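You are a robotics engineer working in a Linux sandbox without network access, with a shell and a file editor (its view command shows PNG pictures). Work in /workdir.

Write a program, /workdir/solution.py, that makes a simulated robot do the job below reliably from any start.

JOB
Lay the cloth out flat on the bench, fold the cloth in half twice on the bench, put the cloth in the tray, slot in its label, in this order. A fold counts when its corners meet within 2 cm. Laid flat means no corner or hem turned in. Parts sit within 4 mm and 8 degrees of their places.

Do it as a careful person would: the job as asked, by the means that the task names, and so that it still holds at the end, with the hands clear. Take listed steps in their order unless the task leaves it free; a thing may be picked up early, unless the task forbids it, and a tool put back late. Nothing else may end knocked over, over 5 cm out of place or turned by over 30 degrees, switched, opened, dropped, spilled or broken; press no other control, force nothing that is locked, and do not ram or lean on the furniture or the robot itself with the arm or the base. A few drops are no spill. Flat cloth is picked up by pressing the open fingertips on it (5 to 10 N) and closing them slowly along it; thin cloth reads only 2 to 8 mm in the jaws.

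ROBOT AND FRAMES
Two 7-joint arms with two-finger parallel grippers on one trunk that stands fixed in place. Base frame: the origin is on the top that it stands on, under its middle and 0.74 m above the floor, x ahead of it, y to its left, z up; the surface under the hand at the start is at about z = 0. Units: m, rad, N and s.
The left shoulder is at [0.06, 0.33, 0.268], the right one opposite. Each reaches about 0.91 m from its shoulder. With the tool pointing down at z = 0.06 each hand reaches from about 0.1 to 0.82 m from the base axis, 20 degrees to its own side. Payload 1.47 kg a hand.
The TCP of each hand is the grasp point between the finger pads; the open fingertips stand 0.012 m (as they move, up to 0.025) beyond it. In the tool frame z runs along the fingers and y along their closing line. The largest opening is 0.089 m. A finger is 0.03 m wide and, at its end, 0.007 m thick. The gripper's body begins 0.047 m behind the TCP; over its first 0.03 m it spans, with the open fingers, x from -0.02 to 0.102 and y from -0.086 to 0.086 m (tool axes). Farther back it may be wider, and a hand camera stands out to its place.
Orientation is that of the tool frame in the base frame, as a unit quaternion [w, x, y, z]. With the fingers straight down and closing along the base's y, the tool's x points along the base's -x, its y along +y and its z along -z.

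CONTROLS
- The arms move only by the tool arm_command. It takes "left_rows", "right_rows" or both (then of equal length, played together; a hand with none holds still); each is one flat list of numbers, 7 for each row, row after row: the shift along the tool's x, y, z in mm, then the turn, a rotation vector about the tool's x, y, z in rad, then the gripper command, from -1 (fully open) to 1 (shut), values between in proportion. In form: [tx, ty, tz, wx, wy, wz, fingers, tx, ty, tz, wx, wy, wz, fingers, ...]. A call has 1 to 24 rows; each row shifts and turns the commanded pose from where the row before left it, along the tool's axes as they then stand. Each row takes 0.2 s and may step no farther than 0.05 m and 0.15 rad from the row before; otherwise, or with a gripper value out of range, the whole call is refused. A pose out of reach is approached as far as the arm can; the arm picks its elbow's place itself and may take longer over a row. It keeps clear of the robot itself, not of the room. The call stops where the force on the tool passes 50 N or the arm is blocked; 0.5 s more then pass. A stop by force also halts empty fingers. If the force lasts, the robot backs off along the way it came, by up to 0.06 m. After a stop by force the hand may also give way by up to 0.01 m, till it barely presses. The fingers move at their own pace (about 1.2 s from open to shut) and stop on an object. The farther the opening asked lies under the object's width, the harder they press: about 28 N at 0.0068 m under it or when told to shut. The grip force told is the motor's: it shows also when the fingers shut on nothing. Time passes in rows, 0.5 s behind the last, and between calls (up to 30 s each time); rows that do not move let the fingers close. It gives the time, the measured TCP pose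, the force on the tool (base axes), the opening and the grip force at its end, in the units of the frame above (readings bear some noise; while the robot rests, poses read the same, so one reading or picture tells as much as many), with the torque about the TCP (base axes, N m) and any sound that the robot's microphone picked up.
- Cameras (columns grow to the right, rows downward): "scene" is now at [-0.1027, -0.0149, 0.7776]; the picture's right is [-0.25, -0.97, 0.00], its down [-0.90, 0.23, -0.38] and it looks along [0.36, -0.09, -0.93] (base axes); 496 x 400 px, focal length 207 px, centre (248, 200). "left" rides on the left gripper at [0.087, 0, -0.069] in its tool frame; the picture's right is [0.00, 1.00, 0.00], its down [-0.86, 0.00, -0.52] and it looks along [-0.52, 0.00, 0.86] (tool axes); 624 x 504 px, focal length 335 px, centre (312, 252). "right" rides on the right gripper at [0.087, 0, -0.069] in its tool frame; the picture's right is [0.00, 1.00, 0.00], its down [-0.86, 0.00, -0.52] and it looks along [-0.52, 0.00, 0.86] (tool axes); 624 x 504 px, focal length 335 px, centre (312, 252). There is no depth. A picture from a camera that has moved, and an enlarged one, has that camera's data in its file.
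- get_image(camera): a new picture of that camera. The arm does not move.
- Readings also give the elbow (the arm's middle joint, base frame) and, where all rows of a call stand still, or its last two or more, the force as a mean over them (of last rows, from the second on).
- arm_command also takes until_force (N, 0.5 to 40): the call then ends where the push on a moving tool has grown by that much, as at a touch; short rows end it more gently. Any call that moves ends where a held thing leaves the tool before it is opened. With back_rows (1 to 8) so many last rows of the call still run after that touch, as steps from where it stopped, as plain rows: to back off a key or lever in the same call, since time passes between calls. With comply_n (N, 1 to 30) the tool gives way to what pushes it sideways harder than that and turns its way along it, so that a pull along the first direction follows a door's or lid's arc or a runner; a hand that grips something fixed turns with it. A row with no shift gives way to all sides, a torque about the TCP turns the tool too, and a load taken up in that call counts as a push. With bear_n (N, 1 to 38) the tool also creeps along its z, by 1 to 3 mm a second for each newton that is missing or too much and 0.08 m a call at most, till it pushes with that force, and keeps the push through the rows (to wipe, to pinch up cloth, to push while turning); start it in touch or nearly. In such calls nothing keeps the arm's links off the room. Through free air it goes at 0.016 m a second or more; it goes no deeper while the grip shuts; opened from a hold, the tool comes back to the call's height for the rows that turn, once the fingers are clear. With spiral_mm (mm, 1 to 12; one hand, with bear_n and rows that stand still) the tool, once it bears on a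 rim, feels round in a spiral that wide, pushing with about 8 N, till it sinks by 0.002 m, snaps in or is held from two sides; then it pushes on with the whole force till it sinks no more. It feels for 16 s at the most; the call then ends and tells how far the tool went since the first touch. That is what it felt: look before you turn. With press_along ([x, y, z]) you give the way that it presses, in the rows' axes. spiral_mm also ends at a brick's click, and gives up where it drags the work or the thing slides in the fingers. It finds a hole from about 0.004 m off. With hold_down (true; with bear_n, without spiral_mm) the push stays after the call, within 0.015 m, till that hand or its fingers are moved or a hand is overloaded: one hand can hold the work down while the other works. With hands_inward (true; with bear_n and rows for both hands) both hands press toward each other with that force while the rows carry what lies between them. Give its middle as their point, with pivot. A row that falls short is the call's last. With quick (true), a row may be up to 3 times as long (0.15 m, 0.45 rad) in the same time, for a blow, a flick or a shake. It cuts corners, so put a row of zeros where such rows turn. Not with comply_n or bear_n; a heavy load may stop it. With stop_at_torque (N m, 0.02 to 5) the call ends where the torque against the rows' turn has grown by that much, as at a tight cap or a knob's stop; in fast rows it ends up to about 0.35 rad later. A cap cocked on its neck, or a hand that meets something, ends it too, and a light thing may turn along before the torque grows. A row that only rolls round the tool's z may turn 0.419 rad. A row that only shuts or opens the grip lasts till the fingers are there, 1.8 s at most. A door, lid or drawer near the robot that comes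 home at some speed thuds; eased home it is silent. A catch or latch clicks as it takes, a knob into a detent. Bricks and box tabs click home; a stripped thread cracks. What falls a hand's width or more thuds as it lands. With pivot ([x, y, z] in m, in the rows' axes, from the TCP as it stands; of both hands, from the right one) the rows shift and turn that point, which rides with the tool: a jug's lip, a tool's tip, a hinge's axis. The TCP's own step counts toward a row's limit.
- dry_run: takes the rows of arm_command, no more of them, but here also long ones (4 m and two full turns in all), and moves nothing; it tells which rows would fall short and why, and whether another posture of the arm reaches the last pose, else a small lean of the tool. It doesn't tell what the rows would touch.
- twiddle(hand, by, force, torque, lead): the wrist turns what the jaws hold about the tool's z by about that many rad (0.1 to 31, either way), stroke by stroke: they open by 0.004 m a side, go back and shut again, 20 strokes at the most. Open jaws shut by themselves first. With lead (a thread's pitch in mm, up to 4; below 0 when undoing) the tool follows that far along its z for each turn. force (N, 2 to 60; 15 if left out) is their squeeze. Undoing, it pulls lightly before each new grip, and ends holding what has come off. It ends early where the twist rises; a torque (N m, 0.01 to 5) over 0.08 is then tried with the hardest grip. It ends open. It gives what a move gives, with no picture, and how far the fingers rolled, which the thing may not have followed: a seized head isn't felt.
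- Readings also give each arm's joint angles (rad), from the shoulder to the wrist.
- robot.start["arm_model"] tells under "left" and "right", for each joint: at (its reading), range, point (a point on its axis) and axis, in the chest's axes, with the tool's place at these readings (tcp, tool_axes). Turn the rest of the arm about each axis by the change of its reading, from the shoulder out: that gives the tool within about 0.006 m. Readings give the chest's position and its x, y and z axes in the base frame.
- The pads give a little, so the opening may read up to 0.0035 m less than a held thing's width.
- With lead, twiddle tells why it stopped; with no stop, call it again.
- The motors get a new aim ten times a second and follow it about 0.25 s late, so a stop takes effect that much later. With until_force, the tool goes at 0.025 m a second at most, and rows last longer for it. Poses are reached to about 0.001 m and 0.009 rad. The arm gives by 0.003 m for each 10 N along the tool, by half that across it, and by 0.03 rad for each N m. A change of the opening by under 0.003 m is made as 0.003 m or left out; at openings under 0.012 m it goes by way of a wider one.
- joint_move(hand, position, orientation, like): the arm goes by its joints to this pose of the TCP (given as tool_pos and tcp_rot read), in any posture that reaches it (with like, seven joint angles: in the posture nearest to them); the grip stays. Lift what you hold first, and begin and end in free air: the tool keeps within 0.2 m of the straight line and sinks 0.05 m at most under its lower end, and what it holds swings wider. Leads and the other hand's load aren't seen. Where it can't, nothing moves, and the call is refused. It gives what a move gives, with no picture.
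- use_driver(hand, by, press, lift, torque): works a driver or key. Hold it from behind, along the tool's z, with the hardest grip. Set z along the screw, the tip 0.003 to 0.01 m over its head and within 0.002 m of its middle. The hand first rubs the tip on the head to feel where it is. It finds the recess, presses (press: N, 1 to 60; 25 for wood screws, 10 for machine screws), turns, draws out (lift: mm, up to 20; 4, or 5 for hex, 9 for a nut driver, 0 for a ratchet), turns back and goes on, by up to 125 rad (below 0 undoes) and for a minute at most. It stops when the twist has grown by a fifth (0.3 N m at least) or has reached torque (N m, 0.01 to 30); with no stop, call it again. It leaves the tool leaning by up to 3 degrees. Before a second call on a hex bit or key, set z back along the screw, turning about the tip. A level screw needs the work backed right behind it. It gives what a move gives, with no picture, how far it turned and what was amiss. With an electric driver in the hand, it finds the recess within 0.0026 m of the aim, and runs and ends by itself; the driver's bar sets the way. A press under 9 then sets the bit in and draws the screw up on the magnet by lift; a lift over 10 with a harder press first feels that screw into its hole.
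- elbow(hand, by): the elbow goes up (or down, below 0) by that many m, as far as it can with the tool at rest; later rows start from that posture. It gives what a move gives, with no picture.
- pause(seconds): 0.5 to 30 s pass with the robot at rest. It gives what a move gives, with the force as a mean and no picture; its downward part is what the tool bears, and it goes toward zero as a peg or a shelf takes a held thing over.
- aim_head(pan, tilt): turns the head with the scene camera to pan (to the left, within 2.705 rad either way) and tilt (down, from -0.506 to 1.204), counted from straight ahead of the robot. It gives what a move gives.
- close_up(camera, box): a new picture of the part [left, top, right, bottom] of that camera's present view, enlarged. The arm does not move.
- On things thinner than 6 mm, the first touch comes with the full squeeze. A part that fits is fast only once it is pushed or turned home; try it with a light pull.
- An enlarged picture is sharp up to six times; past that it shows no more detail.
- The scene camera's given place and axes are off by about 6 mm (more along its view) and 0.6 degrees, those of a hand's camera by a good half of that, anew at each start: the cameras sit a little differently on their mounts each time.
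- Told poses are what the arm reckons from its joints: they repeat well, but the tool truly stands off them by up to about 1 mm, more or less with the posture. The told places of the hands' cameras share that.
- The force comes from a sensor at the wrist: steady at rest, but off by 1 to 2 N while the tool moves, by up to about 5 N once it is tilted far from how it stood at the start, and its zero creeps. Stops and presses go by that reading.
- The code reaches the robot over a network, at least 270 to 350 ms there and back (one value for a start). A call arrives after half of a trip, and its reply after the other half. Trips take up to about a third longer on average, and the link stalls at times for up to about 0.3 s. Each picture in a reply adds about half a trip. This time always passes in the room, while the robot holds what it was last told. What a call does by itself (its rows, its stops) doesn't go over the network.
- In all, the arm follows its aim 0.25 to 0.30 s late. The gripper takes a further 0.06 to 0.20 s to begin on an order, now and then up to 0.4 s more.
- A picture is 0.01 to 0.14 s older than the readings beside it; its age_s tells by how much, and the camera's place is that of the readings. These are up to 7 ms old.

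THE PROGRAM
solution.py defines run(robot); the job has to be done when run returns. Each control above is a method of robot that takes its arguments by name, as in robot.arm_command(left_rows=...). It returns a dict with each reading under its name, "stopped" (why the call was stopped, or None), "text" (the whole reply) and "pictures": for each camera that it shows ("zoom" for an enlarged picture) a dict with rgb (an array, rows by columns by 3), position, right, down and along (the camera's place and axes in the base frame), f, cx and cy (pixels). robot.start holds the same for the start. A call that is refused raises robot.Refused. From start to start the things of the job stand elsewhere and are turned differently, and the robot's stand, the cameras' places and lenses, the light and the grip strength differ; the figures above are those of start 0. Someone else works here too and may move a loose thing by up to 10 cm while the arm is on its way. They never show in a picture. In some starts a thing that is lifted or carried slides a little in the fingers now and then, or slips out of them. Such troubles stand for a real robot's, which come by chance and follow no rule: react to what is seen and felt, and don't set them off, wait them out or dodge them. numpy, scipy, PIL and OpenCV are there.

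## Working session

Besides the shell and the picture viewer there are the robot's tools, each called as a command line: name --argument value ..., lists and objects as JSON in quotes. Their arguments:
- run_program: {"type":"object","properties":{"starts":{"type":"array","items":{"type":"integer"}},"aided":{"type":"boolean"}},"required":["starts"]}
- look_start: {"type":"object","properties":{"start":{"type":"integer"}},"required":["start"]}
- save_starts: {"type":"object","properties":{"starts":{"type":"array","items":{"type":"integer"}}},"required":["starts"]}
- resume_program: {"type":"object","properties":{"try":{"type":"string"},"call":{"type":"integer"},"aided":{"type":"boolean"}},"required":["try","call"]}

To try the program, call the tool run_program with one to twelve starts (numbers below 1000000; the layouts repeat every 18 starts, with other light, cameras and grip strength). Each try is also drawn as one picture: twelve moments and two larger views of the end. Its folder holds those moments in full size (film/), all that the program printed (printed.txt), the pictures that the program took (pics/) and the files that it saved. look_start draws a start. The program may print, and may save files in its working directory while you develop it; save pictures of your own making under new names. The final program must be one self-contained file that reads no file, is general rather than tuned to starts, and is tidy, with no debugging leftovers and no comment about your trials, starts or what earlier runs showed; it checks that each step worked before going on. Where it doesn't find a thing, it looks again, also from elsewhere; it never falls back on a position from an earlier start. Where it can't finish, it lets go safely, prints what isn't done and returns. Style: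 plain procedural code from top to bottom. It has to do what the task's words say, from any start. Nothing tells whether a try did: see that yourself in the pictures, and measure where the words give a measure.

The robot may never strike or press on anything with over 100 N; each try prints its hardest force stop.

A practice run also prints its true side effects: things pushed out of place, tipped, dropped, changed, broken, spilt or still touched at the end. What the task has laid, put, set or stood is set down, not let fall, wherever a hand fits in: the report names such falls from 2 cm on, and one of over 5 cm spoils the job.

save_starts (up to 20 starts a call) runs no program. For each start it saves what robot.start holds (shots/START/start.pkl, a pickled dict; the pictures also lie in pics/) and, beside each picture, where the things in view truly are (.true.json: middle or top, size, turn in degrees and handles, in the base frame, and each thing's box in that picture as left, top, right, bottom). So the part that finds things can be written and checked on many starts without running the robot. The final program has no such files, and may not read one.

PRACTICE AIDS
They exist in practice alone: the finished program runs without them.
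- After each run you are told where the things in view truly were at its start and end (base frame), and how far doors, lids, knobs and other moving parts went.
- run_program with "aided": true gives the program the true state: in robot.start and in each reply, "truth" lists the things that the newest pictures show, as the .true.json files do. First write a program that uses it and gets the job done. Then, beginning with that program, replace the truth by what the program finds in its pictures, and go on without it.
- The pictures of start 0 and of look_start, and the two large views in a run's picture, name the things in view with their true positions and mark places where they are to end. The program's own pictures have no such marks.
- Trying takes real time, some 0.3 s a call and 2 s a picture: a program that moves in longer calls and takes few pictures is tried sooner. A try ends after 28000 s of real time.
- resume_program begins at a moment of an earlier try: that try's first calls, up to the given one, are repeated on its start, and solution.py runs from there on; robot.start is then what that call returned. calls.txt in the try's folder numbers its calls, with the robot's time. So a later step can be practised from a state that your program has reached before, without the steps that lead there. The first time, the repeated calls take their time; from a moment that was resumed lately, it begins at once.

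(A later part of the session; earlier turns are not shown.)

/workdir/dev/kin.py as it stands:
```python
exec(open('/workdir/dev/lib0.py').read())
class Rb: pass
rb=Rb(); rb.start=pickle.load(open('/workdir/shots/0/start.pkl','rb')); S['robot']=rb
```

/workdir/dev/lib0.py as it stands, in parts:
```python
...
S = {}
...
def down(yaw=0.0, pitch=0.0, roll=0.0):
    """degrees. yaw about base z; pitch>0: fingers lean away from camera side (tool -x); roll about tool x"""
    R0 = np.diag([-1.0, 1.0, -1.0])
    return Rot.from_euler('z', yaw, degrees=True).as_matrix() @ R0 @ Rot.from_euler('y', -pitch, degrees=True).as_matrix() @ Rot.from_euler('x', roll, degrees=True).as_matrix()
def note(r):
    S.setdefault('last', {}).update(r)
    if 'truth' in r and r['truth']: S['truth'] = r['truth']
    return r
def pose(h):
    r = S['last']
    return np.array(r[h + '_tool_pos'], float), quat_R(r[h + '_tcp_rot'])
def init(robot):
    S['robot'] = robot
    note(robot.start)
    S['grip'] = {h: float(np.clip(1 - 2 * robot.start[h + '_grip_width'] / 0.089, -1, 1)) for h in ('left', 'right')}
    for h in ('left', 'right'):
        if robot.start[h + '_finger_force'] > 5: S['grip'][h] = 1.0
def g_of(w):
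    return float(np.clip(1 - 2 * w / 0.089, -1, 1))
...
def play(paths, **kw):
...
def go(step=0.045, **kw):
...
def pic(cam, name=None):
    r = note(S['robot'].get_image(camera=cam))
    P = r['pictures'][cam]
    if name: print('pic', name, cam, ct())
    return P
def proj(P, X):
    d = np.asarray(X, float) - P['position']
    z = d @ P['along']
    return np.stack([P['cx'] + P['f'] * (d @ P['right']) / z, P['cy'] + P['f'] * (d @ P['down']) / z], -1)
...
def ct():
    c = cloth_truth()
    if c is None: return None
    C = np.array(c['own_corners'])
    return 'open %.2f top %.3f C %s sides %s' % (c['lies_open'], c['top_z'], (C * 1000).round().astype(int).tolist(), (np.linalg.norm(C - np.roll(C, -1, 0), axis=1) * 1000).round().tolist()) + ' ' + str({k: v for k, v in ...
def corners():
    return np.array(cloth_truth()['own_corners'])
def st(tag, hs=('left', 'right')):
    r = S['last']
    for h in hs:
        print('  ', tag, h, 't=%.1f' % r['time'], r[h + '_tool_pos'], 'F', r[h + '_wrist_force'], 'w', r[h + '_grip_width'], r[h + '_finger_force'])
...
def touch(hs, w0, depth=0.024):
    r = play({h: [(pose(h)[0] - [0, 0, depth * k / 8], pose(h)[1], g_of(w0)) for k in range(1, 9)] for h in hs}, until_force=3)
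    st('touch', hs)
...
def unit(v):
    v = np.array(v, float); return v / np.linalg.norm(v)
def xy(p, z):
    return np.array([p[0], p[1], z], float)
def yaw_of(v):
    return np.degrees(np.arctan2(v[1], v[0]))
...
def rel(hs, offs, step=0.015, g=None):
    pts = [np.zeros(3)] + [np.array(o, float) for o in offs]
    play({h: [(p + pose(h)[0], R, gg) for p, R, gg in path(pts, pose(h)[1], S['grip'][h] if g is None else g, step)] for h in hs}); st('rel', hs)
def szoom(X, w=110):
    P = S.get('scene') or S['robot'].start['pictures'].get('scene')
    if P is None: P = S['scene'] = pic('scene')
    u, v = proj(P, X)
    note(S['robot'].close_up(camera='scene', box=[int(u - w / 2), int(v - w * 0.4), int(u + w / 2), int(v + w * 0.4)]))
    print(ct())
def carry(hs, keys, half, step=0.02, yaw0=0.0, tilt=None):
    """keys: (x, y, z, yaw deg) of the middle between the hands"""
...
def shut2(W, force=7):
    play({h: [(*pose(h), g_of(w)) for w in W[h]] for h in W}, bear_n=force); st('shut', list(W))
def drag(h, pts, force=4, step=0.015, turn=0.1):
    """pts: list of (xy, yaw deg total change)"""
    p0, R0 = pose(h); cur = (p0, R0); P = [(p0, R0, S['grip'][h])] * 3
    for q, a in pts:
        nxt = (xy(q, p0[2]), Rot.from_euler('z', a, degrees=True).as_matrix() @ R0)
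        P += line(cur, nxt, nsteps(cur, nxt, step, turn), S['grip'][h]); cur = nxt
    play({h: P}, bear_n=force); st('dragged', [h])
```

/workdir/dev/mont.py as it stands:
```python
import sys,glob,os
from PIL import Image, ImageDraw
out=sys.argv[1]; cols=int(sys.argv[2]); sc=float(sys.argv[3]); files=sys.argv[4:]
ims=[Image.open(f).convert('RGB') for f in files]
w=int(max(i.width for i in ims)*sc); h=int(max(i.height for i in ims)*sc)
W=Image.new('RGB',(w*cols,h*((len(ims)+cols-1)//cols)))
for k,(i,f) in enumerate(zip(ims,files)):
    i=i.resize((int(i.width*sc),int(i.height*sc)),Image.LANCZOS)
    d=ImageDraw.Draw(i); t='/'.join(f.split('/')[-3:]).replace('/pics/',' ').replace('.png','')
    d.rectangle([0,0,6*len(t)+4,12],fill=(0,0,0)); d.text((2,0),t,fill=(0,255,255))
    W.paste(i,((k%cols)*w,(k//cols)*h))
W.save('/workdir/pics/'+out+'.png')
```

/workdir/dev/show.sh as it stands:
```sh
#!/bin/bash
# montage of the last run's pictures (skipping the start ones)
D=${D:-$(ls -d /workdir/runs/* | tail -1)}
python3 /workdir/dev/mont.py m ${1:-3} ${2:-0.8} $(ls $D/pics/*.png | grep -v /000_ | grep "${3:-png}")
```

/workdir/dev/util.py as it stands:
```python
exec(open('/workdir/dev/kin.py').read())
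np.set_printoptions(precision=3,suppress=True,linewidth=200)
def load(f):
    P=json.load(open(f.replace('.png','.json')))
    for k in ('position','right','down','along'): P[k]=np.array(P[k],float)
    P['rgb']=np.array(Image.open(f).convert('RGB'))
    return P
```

```bash
cd /workdir; cat dev/e8.py | head -60; grep -E "open" runs/016_start0/printed.txt | cut -c1-200;  grep -E "open" runs/011_start0/printed.txt | cut -c1-200; python3 dev/mont.py m 4 0.6 $(ls runs/016_start0/pics/*.png | tail -n +2) $(ls runs/011_start0/pics/*.png | tail -4)
```

```text
def run(robot):
    init(robot)
    t0=time.time()
    C=corners()[:,:2]
    w0=0.03
    a,b=(C[1]+C[2])/2,(C[0]+C[3])/2
    e=unit(a-b); d=np.array([e[1],-e[0],0])
    A={'left':a-e*0.02,'right':b+e*0.02}
    R={h:down(yaw_of(e)) for h in A}
    hs=list(A)
    go(**{h:(xy(A[h],0.12),R[h],g_of(w0)) for h in A})
    go(**{h:(xy(A[h],0.035),R[h],g_of(w0)) for h in A})
    for h in A: touch([h],w0)
    shut(hs,w0)
    pic('left','a'); pic('right')
    up=np.array([0,0,1.])
    rel(hs,[up*0.16-d*0.03])
    pic('left','a'); pic('right')
    rel(hs,[d*0.02-up*0.01, d*0.16-up*0.15])
    pic('left','a'); pic('right')
    play({h:[(*pose(h),g_of(0.03))]*3 for h in A})
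    rel(hs,[up*0.06])
    pic('left','a'); pic('right')
    go(left=([0.4,0.0,0.2],None),right=([0.42,-0.42,0.30],down(90,-10),-1))
    pic('right','e')
    print(time.time()-t0)
pic a right open 0.39 top 0.043 C [[468, -417, 3], [430, -189, 2], [429, -183, 2], [473, -415, 1]] sides [231.0, 6.0, 236.0, 6.0] {}
pic a right open 0.08 top 0.198 C [[497, -248, 55], [483, -213, 56], [478, -231, 39], [487, -242, 48]] sides [38.0, 25.0, 17.0, 14.0] {}
pic a right open 0.24 top 0.062 C [[550, -336, 2], [513, -318, 4], [499, -309, 2], [503, -320, 1]] sides [41.0, 17.0, 12.0, 50.0] {}
pic a right open 0.29 top 0.019 C [[550, -336, 2], [513, -318, 4], [499, -309, 2], [503, -320, 1]] sides [41.0, 17.0, 12.0, 50.0] {}
pic e right open 0.29 top 0.019 C [[550, -336, 2], [513, -318, 4], [499, -309, 2], [503, -320, 1]] sides [41.0, 17.0, 12.0, 50.0] {}
pic a left open 0.87 top 0.013 C [[500, -490, 3], [519, -207, 5], [250, -185, 1], [249, -469, 1]] sides [284.0, 270.0, 284.0, 252.0] {}
pic a left open 0.11 top 0.170 C [[356, -482, 30], [379, -210, 23], [345, -182, 47], [340, -464, 30]] sides [273.0, 50.0, 283.0, 24.0] {}
pic a left open 0.47 top 0.020 C [[381, -489, 1], [434, -213, 2], [383, -193, 1], [376, -471, 1]] sides [281.0, 55.0, 278.0, 19.0] {}
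pic a left open 0.48 top 0.022 C [[381, -489, 1], [433, -213, 2], [384, -193, 1], [376, -471, 1]] sides [281.0, 53.0, 278.0, 19.0] {}
pic e right open 0.48 top 0.022 C [[381, -489, 1], [433, -213, 2], [384, -193, 1], [376, -471, 1]] sides [281.0, 53.0, 278.0, 19.0] {}
```

View /workdir/pics/m.png

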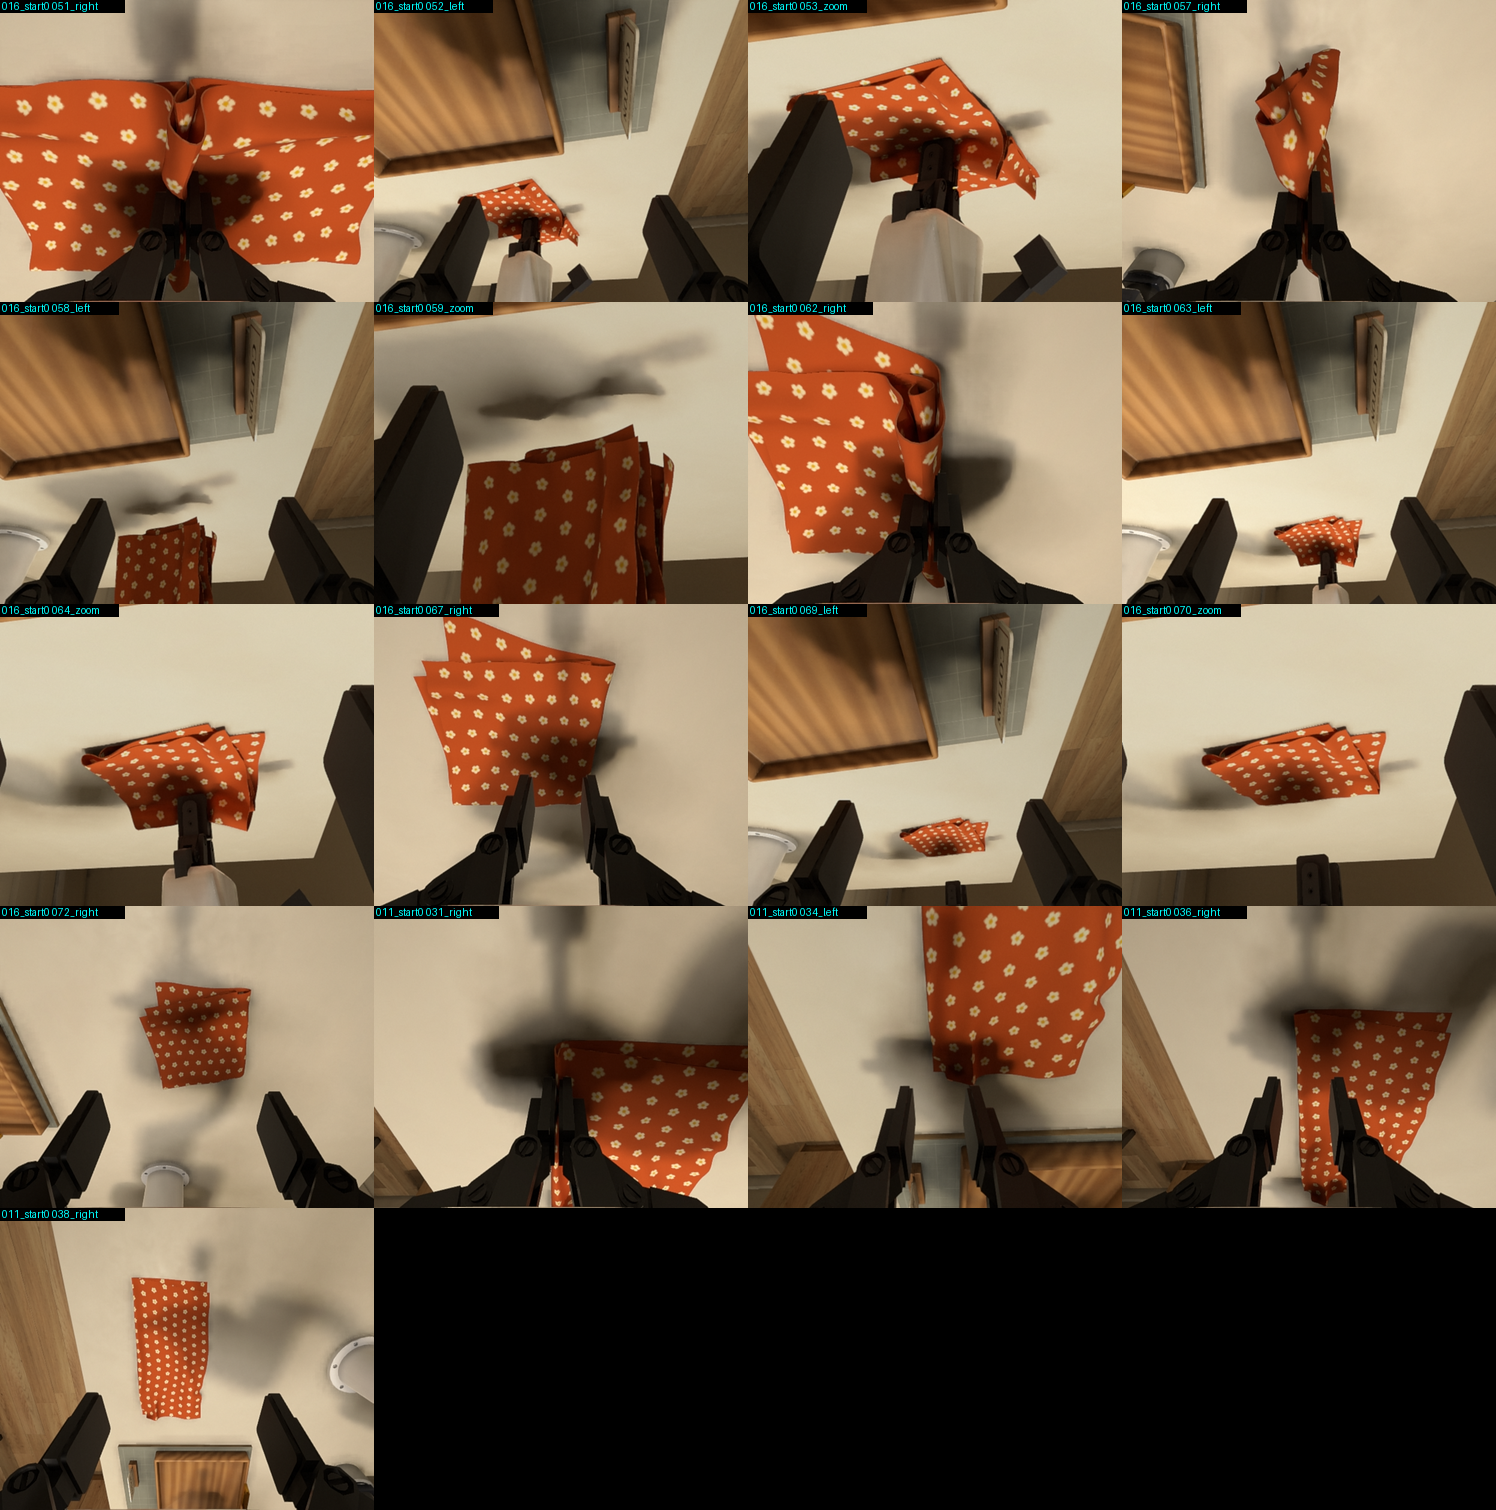

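```bash
cd /workdir/dev; cat > e17.py <<'E'
def run(robot):
    init(robot)
    hs=['left','right']
    for h in hs: S['grip'][h]=1
    v=unit(pose('left')[0][:2]-pose('right')[0][:2]); u=np.array([v[1],-v[0],0])
    def z2():
        for h in hs: note(robot.close_up(camera=h,box=[152,170,472,428]))
        print(ct())
    rel(hs,[-u*0.014],step=0.007)
    z2()
    play({h:[(*pose(h),1)]*4 for h in hs},bear_n=3); st('press')
    z2()
    ws=np.linspace(0,0.036,7)[1:]
    play({h:[(pose(h)[0]+u*w/2,pose(h)[1],g_of(w)) for w in ws] for h in hs},bear_n=3); st('open')
    z2()
    rel(hs,[[0,0,0.04]])
    z2()
E
cat lib0.py e17.py > ../solution.py
```

```text
(no output)
```

resume_program --try "013_start0" --call 26 --aided true

```text
start 0: the program ran to its end; ended at 74 s after 12 calls; force stops 0; side effects: none; picture: runs/021_start0/film.png
truly, at the start (base frame, m): cloth middle [0.198, -0.669, 0.006], its own corners [[0.308, -0.799, 0.003], [0.356, -0.597, 0.005], [0.068, -0.557, 0.001], [0.05, -0.694, 0.001]], 60% lying open; bench top [0.225, -0.22, 0.0], turned 90.0 degrees; tray top [0.38, 0.01, 0.014], turned 90.0 degrees; label card middle [0.55, -0.03, 0.035], turned 90.0 degrees; tray middle [0.38, 0.01, 0.037], turned 90.0 degrees; fabric project board middle [0.42, 0.01, 0.012], turned 90.0 degrees
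truly, at the end (base frame, m): cloth middle [0.387, -0.317, 0.002], its own corners [[0.492, -0.438, 0.001], [0.42, -0.16, 0.002], [0.425, -0.158, 0.001], [0.48, -0.44, 0.001]], 50% lying open; bench top [0.225, -0.22, 0.0], turned 90.0 degrees; tray top [0.38, 0.01, 0.014], turned 90.0 degrees; label card middle [0.55, -0.03, 0.035], turned 90.0 degrees; tray middle [0.38, 0.01, 0.037], turned 90.0 degrees; fabric project board middle [0.42, 0.01, 0.012], turned 90.0 degrees
   rel left t=64.8 [0.3871, -0.191, 0.0334] F [-0.4, 0.0, 0.0] w 0.0023 5.6
   rel right t=64.8 [0.4489, -0.4253, 0.0331] F [0.1, -0.3, 0.0] w 0.002 28.1
open 0.48 top 0.020 C [[463, -441, 2], [392, -170, 2], [420, -160, 2], [474, -440, 1]] sides [280.0, 30.0, 285.0, 11.0] {}
   press left t=67.5 [0.3874, -0.1909, 0.0277] F [-0.1, -0.4, 0.0] w 0.0023 6.6
   press right t=67.5 [0.4491, -0.4253, 0.0281] F [-0.1, 0.0, 0.3] w 0.002 28.0
open 0.48 top 0.015 C [[465, -440, 2], [394, -169, 2], [420, -160, 2], [474, -440, 1]] sides [280.0, 28.0, 285.0, 9.0] {}
   open left t=70.5 [0.4044, -0.1869, 0.0265] F [-1.2, -0.4, 2.3] w 0.0356 0.1
   open right t=70.5 [0.4664, -0.4203, 0.026] F [-0.6, -0.3, 3.0] w 0.0363 0.8
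open 0.50 top 0.014 C [[492, -437, 1], [423, -162, 2], [425, -159, 1], [479, -440, 1]] sides [284.0, 4.0, 286.0, 13.0] {}
   rel left t=73.0 [0.4049, -0.1862, 0.0652] F [-0.4, -0.1, -0.3] w 0.0356 0.0
   rel right t=73.0 [0.466, -0.4202, 0.0649] F [-0.2, 0.0, 0.0] w 0.0363 0.0
open 0.50 top 0.014 C [[492, -438, 1], [420, -160, 2], [425, -158, 1], [480, -440, 1]] sides [287.0, 5.0, 287.0, 12.0] {}
```

```bash
cd /workdir; dev/show.sh 4 0.6 zoom
```

```text
(no output)
```

View /workdir/pics/m.png

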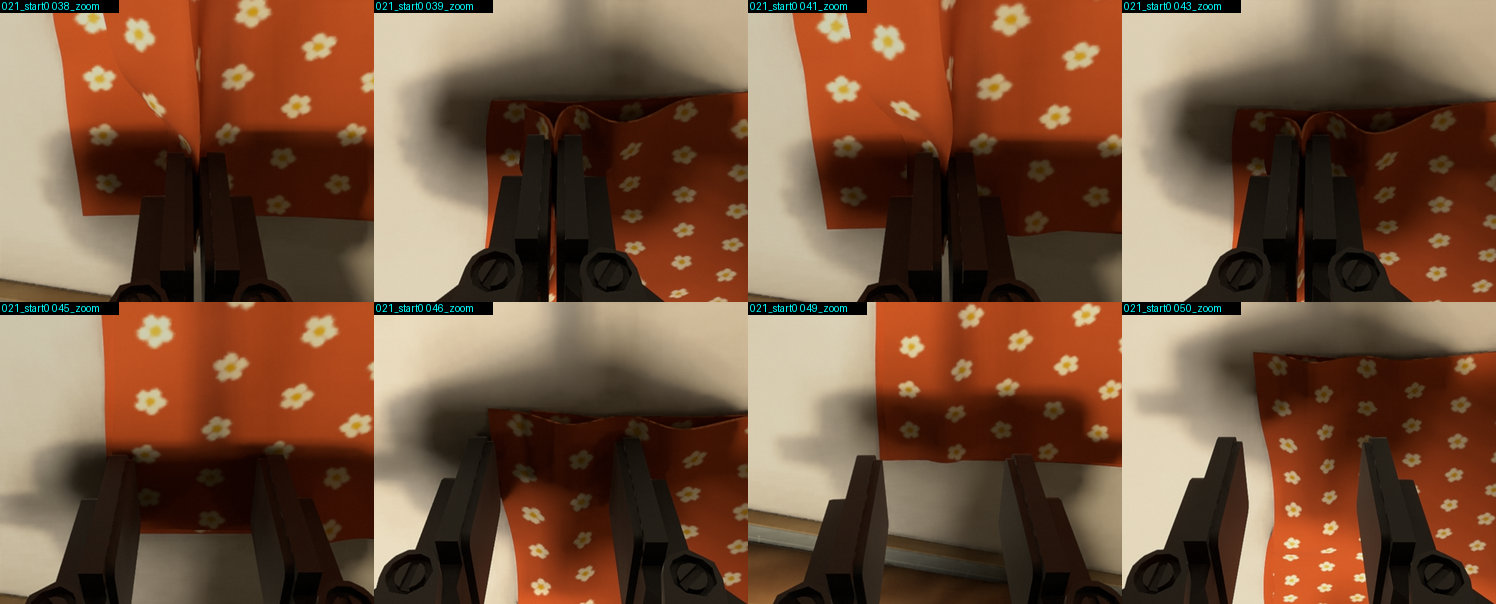

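```bash
cd /workdir/dev; cat > t1.py <<'E'
exec(open('/workdir/dev/util.py').read())
import glob
# colour statistics over all starts
rows=[]
for n in range(18):
    for cam in ('right','left','scene'):
        f=glob.glob(f'/workdir/shots/{n}/pics/*{cam}.png')[0]
        P=load(f); a=P['rgb'].astype(float)+4
        rows.append(a)
ims=[]
for n in range(18):
    f=glob.glob(f'/workdir/shots/{n}/pics/*right.png')[0]
    ims.append(cv2.resize(load(f)['rgb'],(260,210),interpolation=cv2.INTER_AREA))
Image.fromarray(np.vstack([np.hstack(ims[i:i+6]) for i in (0,6,12)])).save('/workdir/pics/m.png')
E
python3 t1.py
```

```text
(no output)
```

View /workdir/pics/m.png

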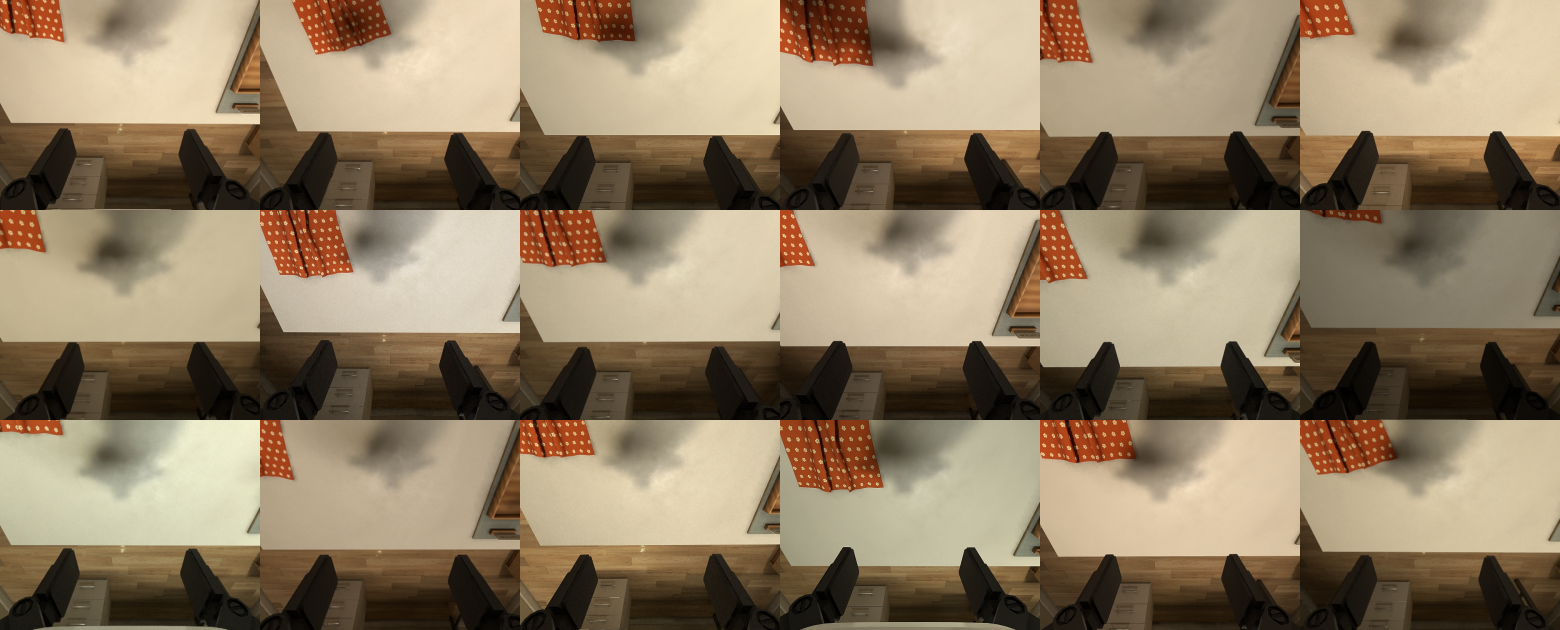

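```bash
cd /workdir/dev; cat > t1.py <<'E'
exec(open('/workdir/dev/util.py').read())
import glob
def polymask(P,pts):
    m=np.zeros(P['rgb'].shape[:2],np.uint8); cv2.fillPoly(m,[proj(P,pts).round().astype(np.int32)],1); return m>0
for n in range(18):
    P=load(glob.glob(f'/workdir/shots/{n}/pics/*right.png')[0]); L=load(glob.glob(f'/workdir/shots/{n}/pics/*left.png')[0]); Sc=load(glob.glob(f'/workdir/shots/{n}/pics/*scene.png')[0])
    out=[]
    for Q in (P,L):
        a=cv2.GaussianBlur(Q['rgb'].astype(np.float32),(0,0),0.8)+4
        Q['rg']=np.log(a[...,0]/a[...,1]); Q['a']=a
        br=a.sum(2)>np.percentile(a.sum(2),70)
        Q['w']=np.median(Q['rg'][br])
    top=P['rg'][:200]; c=top[top>0.6]
    dy=0.4 if n==3 else 0
    tm=polymask(L,np.array([[0.27,-0.1+dy,0.03],[0.49,-0.1+dy,0.03],[0.49,0.12+dy,0.03],[0.27,0.12+dy,0.03]]))
    print(n,'white %.2f %.2f'%(P['w'],L['w']),'cloth',np.percentile(c,[10,50,90]),'tray',np.percentile(L['rg'][tm],[50,90,99,99.9]) if tm.any() else None, 'floor',np.percentile(P['rg'][330:],[50,99,99.9]))
E
python3 t1.py
```

```text
0 white 0.08 0.07 cloth [0.758 0.888 0.964] tray [0.313 0.4   0.556 0.609] floor [0.239 0.381 0.464]
1 white 0.09 0.03 cloth [0.778 0.904 0.965] tray [0.27  0.336 0.498 0.551] floor [0.247 0.416 0.463]
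2 white 0.07 0.10 cloth [0.819 0.905 0.975] tray [0.422 0.54  0.687 0.762] floor [0.228 0.383 0.414]
3 white 0.07 0.05 cloth [0.811 0.917 0.996] tray [0.3   0.38  0.553 0.617] floor [0.26  0.419 0.442]
4 white 0.09 0.10 cloth [0.762 0.892 0.957] tray [0.343 0.445 0.604 0.661] floor [0.257 0.43  0.527]
5 white 0.09 0.02 cloth [0.814 0.901 0.962] tray [0.266 0.354 0.482 0.518] floor [0.266 0.426 0.456]
6 white 0.07 0.08 cloth [0.778 0.882 0.901] tray [0.317 0.423 0.575 0.643] floor [0.238 0.407 0.44 ]
7 white 0.04 0.06 cloth [0.767 0.85  0.9  ] tray [0.306 0.411 0.556 0.622] floor [0.217 0.403 0.46 ]
8 white 0.06 0.04 cloth [0.762 0.875 0.922] tray [0.293 0.395 0.522 0.559] floor [0.227 0.402 0.442]
9 white 0.08 0.10 cloth [0.776 0.875 0.894] tray [0.339 0.454 0.587 0.634] floor [0.242 0.422 0.505]
10 white 0.05 0.05 cloth [0.771 0.852 0.883] tray [0.282 0.389 0.525 0.576] floor [0.143 0.358 0.399]
11 white 0.07 0.09 cloth [0.747 0.931 0.969] tray [0.314 0.383 0.555 0.612] floor [0.255 0.46  0.515]
12 white 0.00 0.06 cloth [0.723 0.798 0.838] tray [0.314 0.385 0.539 0.595] floor [0.147 0.3   0.346]
13 white 0.09 0.01 cloth [0.751 0.891 0.911] tray [0.27  0.389 0.531 0.591] floor [0.272 0.451 0.524]
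14 white 0.07 0.06 cloth [0.768 0.869 0.929] tray [0.304 0.427 0.554 0.608] floor [0.216 0.357 0.429]
15 white 0.02 0.07 cloth [0.78  0.829 0.875] tray [0.303 0.423 0.564 0.621] floor [0.125 0.315 0.417]
16 white 0.10 0.09 cloth [0.822 0.918 0.971] tray [0.33  0.449 0.592 0.673] floor [0.264 0.409 0.439]
17 white 0.07 0.07 cloth [0.769 0.892 0.946] tray [0.331 0.435 0.587 0.653] floor [0.242 0.396 0.432]
```

```bash
cd /workdir/dev; cat >> lib0.py <<'E'
def redness(P):
    a = cv2.GaussianBlur(np.asarray(P['rgb'], np.float32), (0, 0), 0.7) + 4
    return np.log(a[..., 0] / a[..., 1]) - 0.06
def on_plane(P, uv, z):
    uv = np.asarray(uv, float)
    d = np.array(P['along']) + ((uv[..., :1] - P['cx']) * np.array(P['right']) + (uv[..., 1:] - P['cy']) * np.array(P['down'])) / P['f']
    return np.array(P['position']) + d * (z - P['position'][2]) / d[..., 2:]
def outline(P, z=0.002):
    r = redness(P)
    n, lab = cv2.connectedComponents((r > 0.55).astype(np.uint8))
    k = np.bincount(lab[r > 0.7], minlength=n).argmax()
    c = max(cv2.findContours((lab == k).astype(np.uint8), cv2.RETR_EXTERNAL, cv2.CHAIN_APPROX_NONE)[0], key=len)[:, 0]
    return on_plane(P, c, z)[:, :2]
def quad(pts, a=0):
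    """far-right, far-left, near-left, near-right, for far = direction a"""
    (_, _, t) = cv2.minAreaRect((pts * 1000).astype(np.float32))
    t = np.radians((t - a + 45) % 90 - 45 + a)
    u, v = np.array([np.cos(t), np.sin(t)]), np.array([-np.sin(t), np.cos(t)])
    out = []
    for s, q in ((1, -1), (1, 1), (-1, 1), (-1, -1)):
        A, B = pts @ u * s, pts @ v * q
        k = np.argmax(A + B)
        near = np.hypot(A - A[k], B - B[k]) < 0.018
        out.append(A[near].max() * u * s + B[near].max() * v * q)
    return np.array(out)
def seeq(cam='right', a=0):
    P = pic(cam, 'q')
    Q = quad(outline(P), a)
    print('   quad', (Q * 1000).round().astype(int).tolist(), (np.linalg.norm(Q - np.roll(Q, -1, 0), axis=1) * 1000).round().tolist())
    return Q
def spread(hs, u, w, force=3):
    u = xy(u, 0)
    n = max(3, int(round(w / 0.008)))
    ws = np.linspace(0, w, n + 1)[1:]
    play({h: [(*pose(h), 1)] * 6 for h in hs}, bear_n=force); st('press', hs)
    play({h: [(pose(h)[0] + u * x / 2, pose(h)[1], g_of(x)) for x in ws] for h in hs}, bear_n=force); st('open', hs)
def cd():
    C = corners()
    D = np.linalg.norm(C[:, None] - C[None], axis=2)
    return 'max corner distance %.0f' % (D.max() * 1000)
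E
cat > e18.py <<'E'
def run(robot):
    init(robot)
    hs=['left','right']
    for h in hs: S['grip'][h]=1
    half=np.linalg.norm(pose('left')[0][:2]-pose('right')[0][:2])/2
    pic('right','a')
    C=corners()[:,:2]
    b=(C[2]+C[3])/2; a=yaw_of(C[2]-C[3])-90; u=np.array([np.cos(np.radians(a)),np.sin(np.radians(a))])
    carry(hs,[(*(b-u*0.10),0.10,a),(*(b-u*0.06),0.06,a),(*(b-u*0.037),0.04,a),(*(b-u*0.037),0.03,a)],half,0.012,90)
    pic('left','a'); pic('right')
    spread(hs,u,0.034)
    rel(hs,[[0,0,0.05]])
    pic('left','a'); pic('right')
    go(left=([0.4,0.0,0.2],None),right=([0.42,-0.42,0.30],down(90,-10),-1))
    Q=seeq('right',a)
    p=Q.mean(0); a=yaw_of(Q[1]+Q[2]-Q[0]-Q[3]); w=0.06
    go(right=(xy(p,0.10),down(a),g_of(w)))
    go(right=(xy(p,0.035),None))
    touch(['right'],w)
    drag('right',[(p,180-a),([0.39,-0.25],180-a)])
    go(right=(xy(pose('right')[0],0.10),None,-1))
    go(right=([0.52,-0.28,0.25],down(180)))
    seeq()
E
cat lib0.py e18.py > ../solution.py
```

```text
(no output)
```

resume_program --try "013_start0" --call 20 --aided true

```text
start 0: the program ran to its end; ended at 86 s after 18 calls; force stops 0; side effects: none; picture: runs/022_start0/film.png
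truly, at the start (base frame, m): cloth middle [0.198, -0.669, 0.006], its own corners [[0.308, -0.799, 0.003], [0.356, -0.597, 0.005], [0.068, -0.557, 0.001], [0.05, -0.694, 0.001]], 60% lying open; bench top [0.225, -0.22, 0.0], turned 90.0 degrees; tray top [0.38, 0.01, 0.014], turned 90.0 degrees; label card middle [0.55, -0.03, 0.035], turned 90.0 degrees; tray middle [0.38, 0.01, 0.037], turned 90.0 degrees; fabric project board middle [0.42, 0.01, 0.012], turned 90.0 degrees
truly, at the end (base frame, m): cloth middle [0.389, -0.255, 0.002], its own corners [[0.529, -0.222, 0.002], [0.242, -0.196, 0.003], [0.24, -0.178, 0.002], [0.531, -0.191, 0.001]], 51% lying open; bench top [0.225, -0.22, 0.0], turned 90.0 degrees; tray top [0.38, 0.01, 0.014], turned 90.0 degrees; label card middle [0.55, -0.03, 0.035], turned 90.0 degrees; tray middle [0.38, 0.01, 0.037], turned 90.0 degrees; fabric project board middle [0.42, 0.01, 0.012], turned 90.0 degrees
pic a right open 0.58 top 0.136 C [[344, -491, 113], [259, -222, 112], [410, -164, 2], [483, -439, 1]] sides [282.0, 196.0, 285.0, 186.0] {}
   carry left t=61.2 [0.3795, -0.1921, 0.0298] F [-0.5, -0.5, 0.4] w 0.0023 6.2
   carry right t=61.2 [0.4421, -0.4278, 0.0297] F [-0.1, 0.1, 0.7] w 0.002 27.9
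pic a left open 0.50 top 0.017 C [[439, -446, 1], [386, -171, 2], [424, -160, 2], [473, -446, 1]] sides [280.0, 40.0, 290.0, 34.0] {}
   press left t=64.2 [0.3798, -0.1928, 0.0265] F [-1.0, 0.3, 3.7] w 0.0023 6.4
   press right t=64.2 [0.4421, -0.4283, 0.0271] F [-0.2, 0.3, 2.3] w 0.002 28.5
   open left t=65.9 [0.3953, -0.1887, 0.0267] F [-1.2, -0.6, 3.2] w 0.0337 0.1
   open right t=65.9 [0.4576, -0.4243, 0.0267] F [-0.7, -0.2, 2.9] w 0.034 0.3
   rel left t=67.6 [0.3956, -0.1876, 0.075] F [-0.4, -0.2, 0.0] w 0.0337 0.2
   rel right t=67.6 [0.458, -0.4242, 0.0761] F [-0.1, 0.2, -0.1] w 0.034 0.1
pic a left open 0.51 top 0.015 C [[442, -449, 2], [410, -165, 3], [427, -159, 1], [474, -445, 1]] sides [286.0, 18.0, 290.0, 32.0] {}
  go left t=70.9 [0.4 0.  0.2] err mm [-0.4 -0.2  0.6] rot 0.002 F [-0.2, -0.1, 0.3] w 0.034 0.1
  go right t=70.9 [ 0.42 -0.42  0.3 ] err mm [ 0.4 -0.6  0.8] rot 0.005 F [0.0, 0.1, 0.1] w 0.0888 0.1
pic q right open 0.51 top 0.015 C [[442, -449, 2], [410, -165, 3], [427, -159, 1], [474, -445, 1]] sides [286.0, 18.0, 290.0, 32.0] {}
   quad [[477, -446], [429, -168], [282, -187], [345, -480]] [282.0, 149.0, 300.0, 136.0]
  go right t=73.5 [ 0.3835 -0.3205  0.1   ] err mm [-1.1  0.2 -0.5] rot 0.009 F [0.0, -0.3, -0.1] w 0.0601 0.1
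  go right t=74.8 [ 0.3835 -0.3205  0.035 ] err mm [0.1 0.1 0.1] rot 0.002 F [-0.3, -0.2, -0.1] w 0.0601 0.2
stopped: stopped in row 6 (right hand): the force on the tool changed by as muc
   touch right t=76.9 [0.3842, -0.3205, 0.0229] F [0.2, 0.0, 1.4] w 0.0601 0.6
   dragged right t=82.1 [0.3899, -0.2512, 0.0222] F [-0.4, -1.2, 5.3] w 0.0604 1.4
  go right t=83.4 [ 0.3899 -0.2512  0.1   ] err mm [-0.5  1.2 -2.3] rot 0.004 F [0.2, -0.1, -0.3] w 0.0888 0.0
  go right t=85.3 [ 0.52 -0.28  0.25] err mm [ 0.6 -0.5  0.7] rot 0.005 F [0.2, 0.3, 0.1] w 0.0888 0.1
pic q right open 0.51 top 0.015 C [[529, -222, 2], [242, -196, 3], [240, -178, 2], [531, -191, 1]] sides [288.0, 18.0, 291.0, 31.0] {}
   quad [[535, -324], [532, -188], [251, -178], [237, -325]] [135.0, 282.0, 147.0, 298.0]
```

```bash
cd /workdir; tail -1 $(ls -d runs/* | tail -1)/calls.txt; dev/show.sh 4 0.6
```

```text
38 85.6 s get_image
```

View /workdir/pics/m.png

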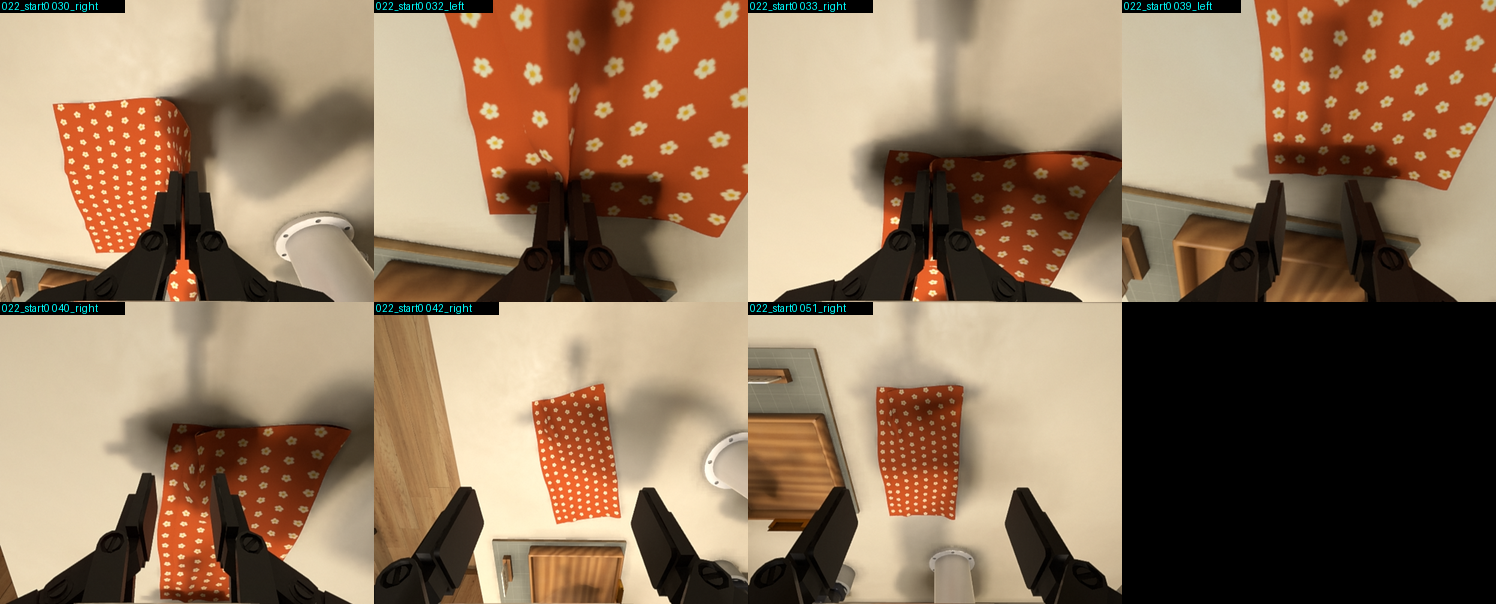

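```bash
cd /workdir/dev; cat > e19.py <<'E'
def run(robot):
    init(robot)
    C=corners()[:,:2]
    w0=0.03
    def inset(k,j,o,a,b):
        return C[k]+a*unit(C[j]-C[k])+b*unit(C[o]-C[k])
    A={'left':inset(1,2,0,0.005,0.024),'right':inset(0,3,1,0.005,0.024)}
    a0=yaw_of(C[1]-C[0])-90
    R={h:down(a0+180) for h in A}
    hs=list(A)
    go(**{h:(xy(A[h],0.12),R[h],g_of(w0)) for h in A})
    go(**{h:(xy(A[h],0.035),R[h],g_of(w0)) for h in A})
    for h in A: touch([h],w0)
    shut2({h:[.03,.03,.024,.018,.012,0,0,0] for h in hs})
    half=np.linalg.norm(A['left']-A['right'])/2-0.003
    m=(A['left']+A['right'])/2
    a=18; u=np.array([np.cos(np.radians(a)),np.sin(np.radians(a))]); o=np.array([0.46,-0.305])
    carry(hs,[(*m,0.06,a0),(*o,0.32,a)],half,0.025,180)
    szoom([0.45,-0.32,0.1],150)
    carry(hs,[(*(o-u*0.02),0.29,a),(*(o-u*0.16),0.16,a),(*(o-u*0.09),0.11,a)],half,0.015,180)
    pic('left','a'); pic('right')
    C=corners()[:,:2]
    b=(C[2]+C[3])/2; a=yaw_of(C[2]-C[3])-90; u=np.array([np.cos(np.radians(a)),np.sin(np.radians(a))])
    carry(hs,[(*(b-u*0.04),0.07,a),(*(b-u*0.005),0.05,a),(*(b-u*0.005),0.042,a)],half,0.012,180)
    pic('left','a'); pic('right')
    carry(hs,[(*(b-u*0.005),0.029,a)],half-0.008,0.005,180)
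    pic('left','a'); pic('right')
    play({h: [(*pose(h), 1)] * 4 for h in hs}, bear_n=3); st('press', hs)
    v=np.array([-u[1],u[0],0])
    play({h: [(pose(h)[0] + v*(0.011*k/4)*(1 if h=='left' else -1), pose(h)[1], g_of(0.03*k/4)) for k in range(1,5)] for h in hs}, bear_n=3); st('open', hs)
    rel(hs,[[0,0,0.05]])
    pic('left','a'); pic('right')
    go(left=([0.4,0.0,0.2],None),right=([0.47,-0.33,0.30],down(180+a),-1))
    seeq('right',a)
E
cat lib0.py e19.py > ../solution.py
```

```text
(no output)
```

resume_program --try "012_start0" --call 10 --aided true

```text
start 0: the program ran to its end; ended at 77 s after 24 calls; force stops 0; side effects: none; picture: runs/023_start0/film.png
truly, at the start (base frame, m): cloth middle [0.198, -0.669, 0.006], its own corners [[0.308, -0.799, 0.003], [0.356, -0.597, 0.005], [0.068, -0.557, 0.001], [0.05, -0.694, 0.001]], 60% lying open; bench top [0.225, -0.22, 0.0], turned 90.0 degrees; tray top [0.38, 0.01, 0.014], turned 90.0 degrees; label card middle [0.55, -0.03, 0.035], turned 90.0 degrees; tray middle [0.38, 0.01, 0.037], turned 90.0 degrees; fabric project board middle [0.42, 0.01, 0.012], turned 90.0 degrees
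truly, at the end (base frame, m): cloth middle [0.348, -0.328, 0.003], its own corners [[0.453, -0.443, 0.001], [0.374, -0.171, 0.002], [0.372, -0.167, 0.001], [0.447, -0.447, 0.001]], 49% lying open; bench top [0.225, -0.22, 0.0], turned 90.0 degrees; tray top [0.38, 0.01, 0.014], turned 90.0 degrees; label card middle [0.55, -0.03, 0.035], turned 90.0 degrees; tray middle [0.38, 0.01, 0.037], turned 90.0 degrees; fabric project board middle [0.42, 0.01, 0.012], turned 90.0 degrees
: stopped in row 5 (right hand): the force on the tool changed by as muc
   touch right t=37.1 [0.5052, -0.4461, 0.0263] F [0.2, 0.2, 0.9] w 0.0297 0.0
   shut left t=50.0 [0.5114, -0.2175, 0.0261] F [0.3, -1.3, 6.2] w 0.0023 4.3
   shut right t=50.0 [0.5062, -0.4459, 0.0259] F [0.5, 1.6, 6.7] w 0.002 8.8
   carry left t=54.4 [0.4258, -0.198, 0.3139] F [-0.4, -0.3, -0.2] w 0.0023 4.2
   carry right t=54.4 [0.4943, -0.4129, 0.3139] F [0.0, 0.3, 0.0] w 0.002 8.5
open 0.14 top 0.300 C [[502, -417, 278], [429, -192, 277], [385, -175, 27], [479, -431, 40]] sides [237.0, 254.0, 273.0, 240.0] {}
   carry left t=60.9 [0.3396, -0.2256, 0.1099] F [-0.5, -0.3, -0.3] w 0.0023 4.0
   carry right t=60.9 [0.4094, -0.4395, 0.1111] F [-0.1, 0.2, 0.2] w 0.002 8.7
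pic a left open 0.49 top 0.096 C [[417, -444, 75], [343, -219, 73], [370, -174, 1], [447, -442, 1]] sides [237.0, 89.0, 279.0, 80.0] {}
   carry left t=64.5 [0.3729, -0.2012, 0.0419] F [-0.5, -0.3, 0.0] w 0.0023 4.2
   carry right t=64.5 [0.4345, -0.4185, 0.0416] F [0.0, 0.1, 0.4] w 0.002 8.5
pic a left open 0.48 top 0.028 C [[442, -423, 6], [376, -195, 5], [373, -170, 2], [445, -443, 1]] sides [237.0, 25.0, 282.0, 21.0] {}
   carry left t=67.2 [0.3741, -0.2094, 0.0294] F [0.1, -0.2, 0.2] w 0.0023 4.4
   carry right t=67.2 [0.4325, -0.4093, 0.0287] F [0.2, -0.1, 0.3] w 0.002 8.3
pic a left open 0.48 top 0.020 C [[442, -419, 1], [376, -196, 2], [373, -170, 2], [445, -443, 1]] sides [233.0, 26.0, 282.0, 24.0] {}
   press left t=69.9 [0.3747, -0.2099, 0.0264] F [-1.0, -0.1, 4.6] w 0.0023 3.8
   press right t=69.9 [0.4334, -0.4098, 0.0264] F [-1.0, 0.2, 4.3] w 0.002 8.7
   open left t=71.5 [0.3722, -0.1998, 0.027] F [-0.1, -1.1, 3.1] w 0.029 0.1
   open right t=71.5 [0.4356, -0.42, 0.0267] F [-0.1, 0.8, 2.6] w 0.029 0.1
   rel left t=73.2 [0.3717, -0.1989, 0.0752] F [-0.3, -0.4, 0.1] w 0.0297 0.0
   rel right t=73.2 [0.4347, -0.4198, 0.0754] F [-0.1, 0.0, 0.0] w 0.0297 0.0
pic a left open 0.49 top 0.018 C [[453, -443, 1], [374, -171, 2], [372, -167, 1], [447, -447, 1]] sides [283.0, 5.0, 290.0, 7.0] {}
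  go left t=76.4 [0.4 0.  0.2] err mm [-0.9 -0.2  0.4] rot 0.000 F [-0.1, -0.2, 0.3] w 0.0297 0.0
  go right t=76.4 [ 0.47 -0.33  0.3 ] err mm [-1.2  0.   0.7] rot 0.006 F [0.0, 0.0, 0.1] w 0.0888 0.1
pic q right open 0.49 top 0.018 C [[453, -443, 1], [374, -171, 2], [372, -167, 1], [447, -447, 1]] sides [283.0, 5.0, 290.0, 7.0] {}
   quad [[453, -438], [375, -168], [233, -206], [325, -489]] [282.0, 147.0, 298.0, 138.0]
```

```bash
cd /workdir; tail -1 $(ls -d runs/* | tail -1)/calls.txt; dev/show.sh 4 0.6
```

```text
34 76.8 s get_image
```

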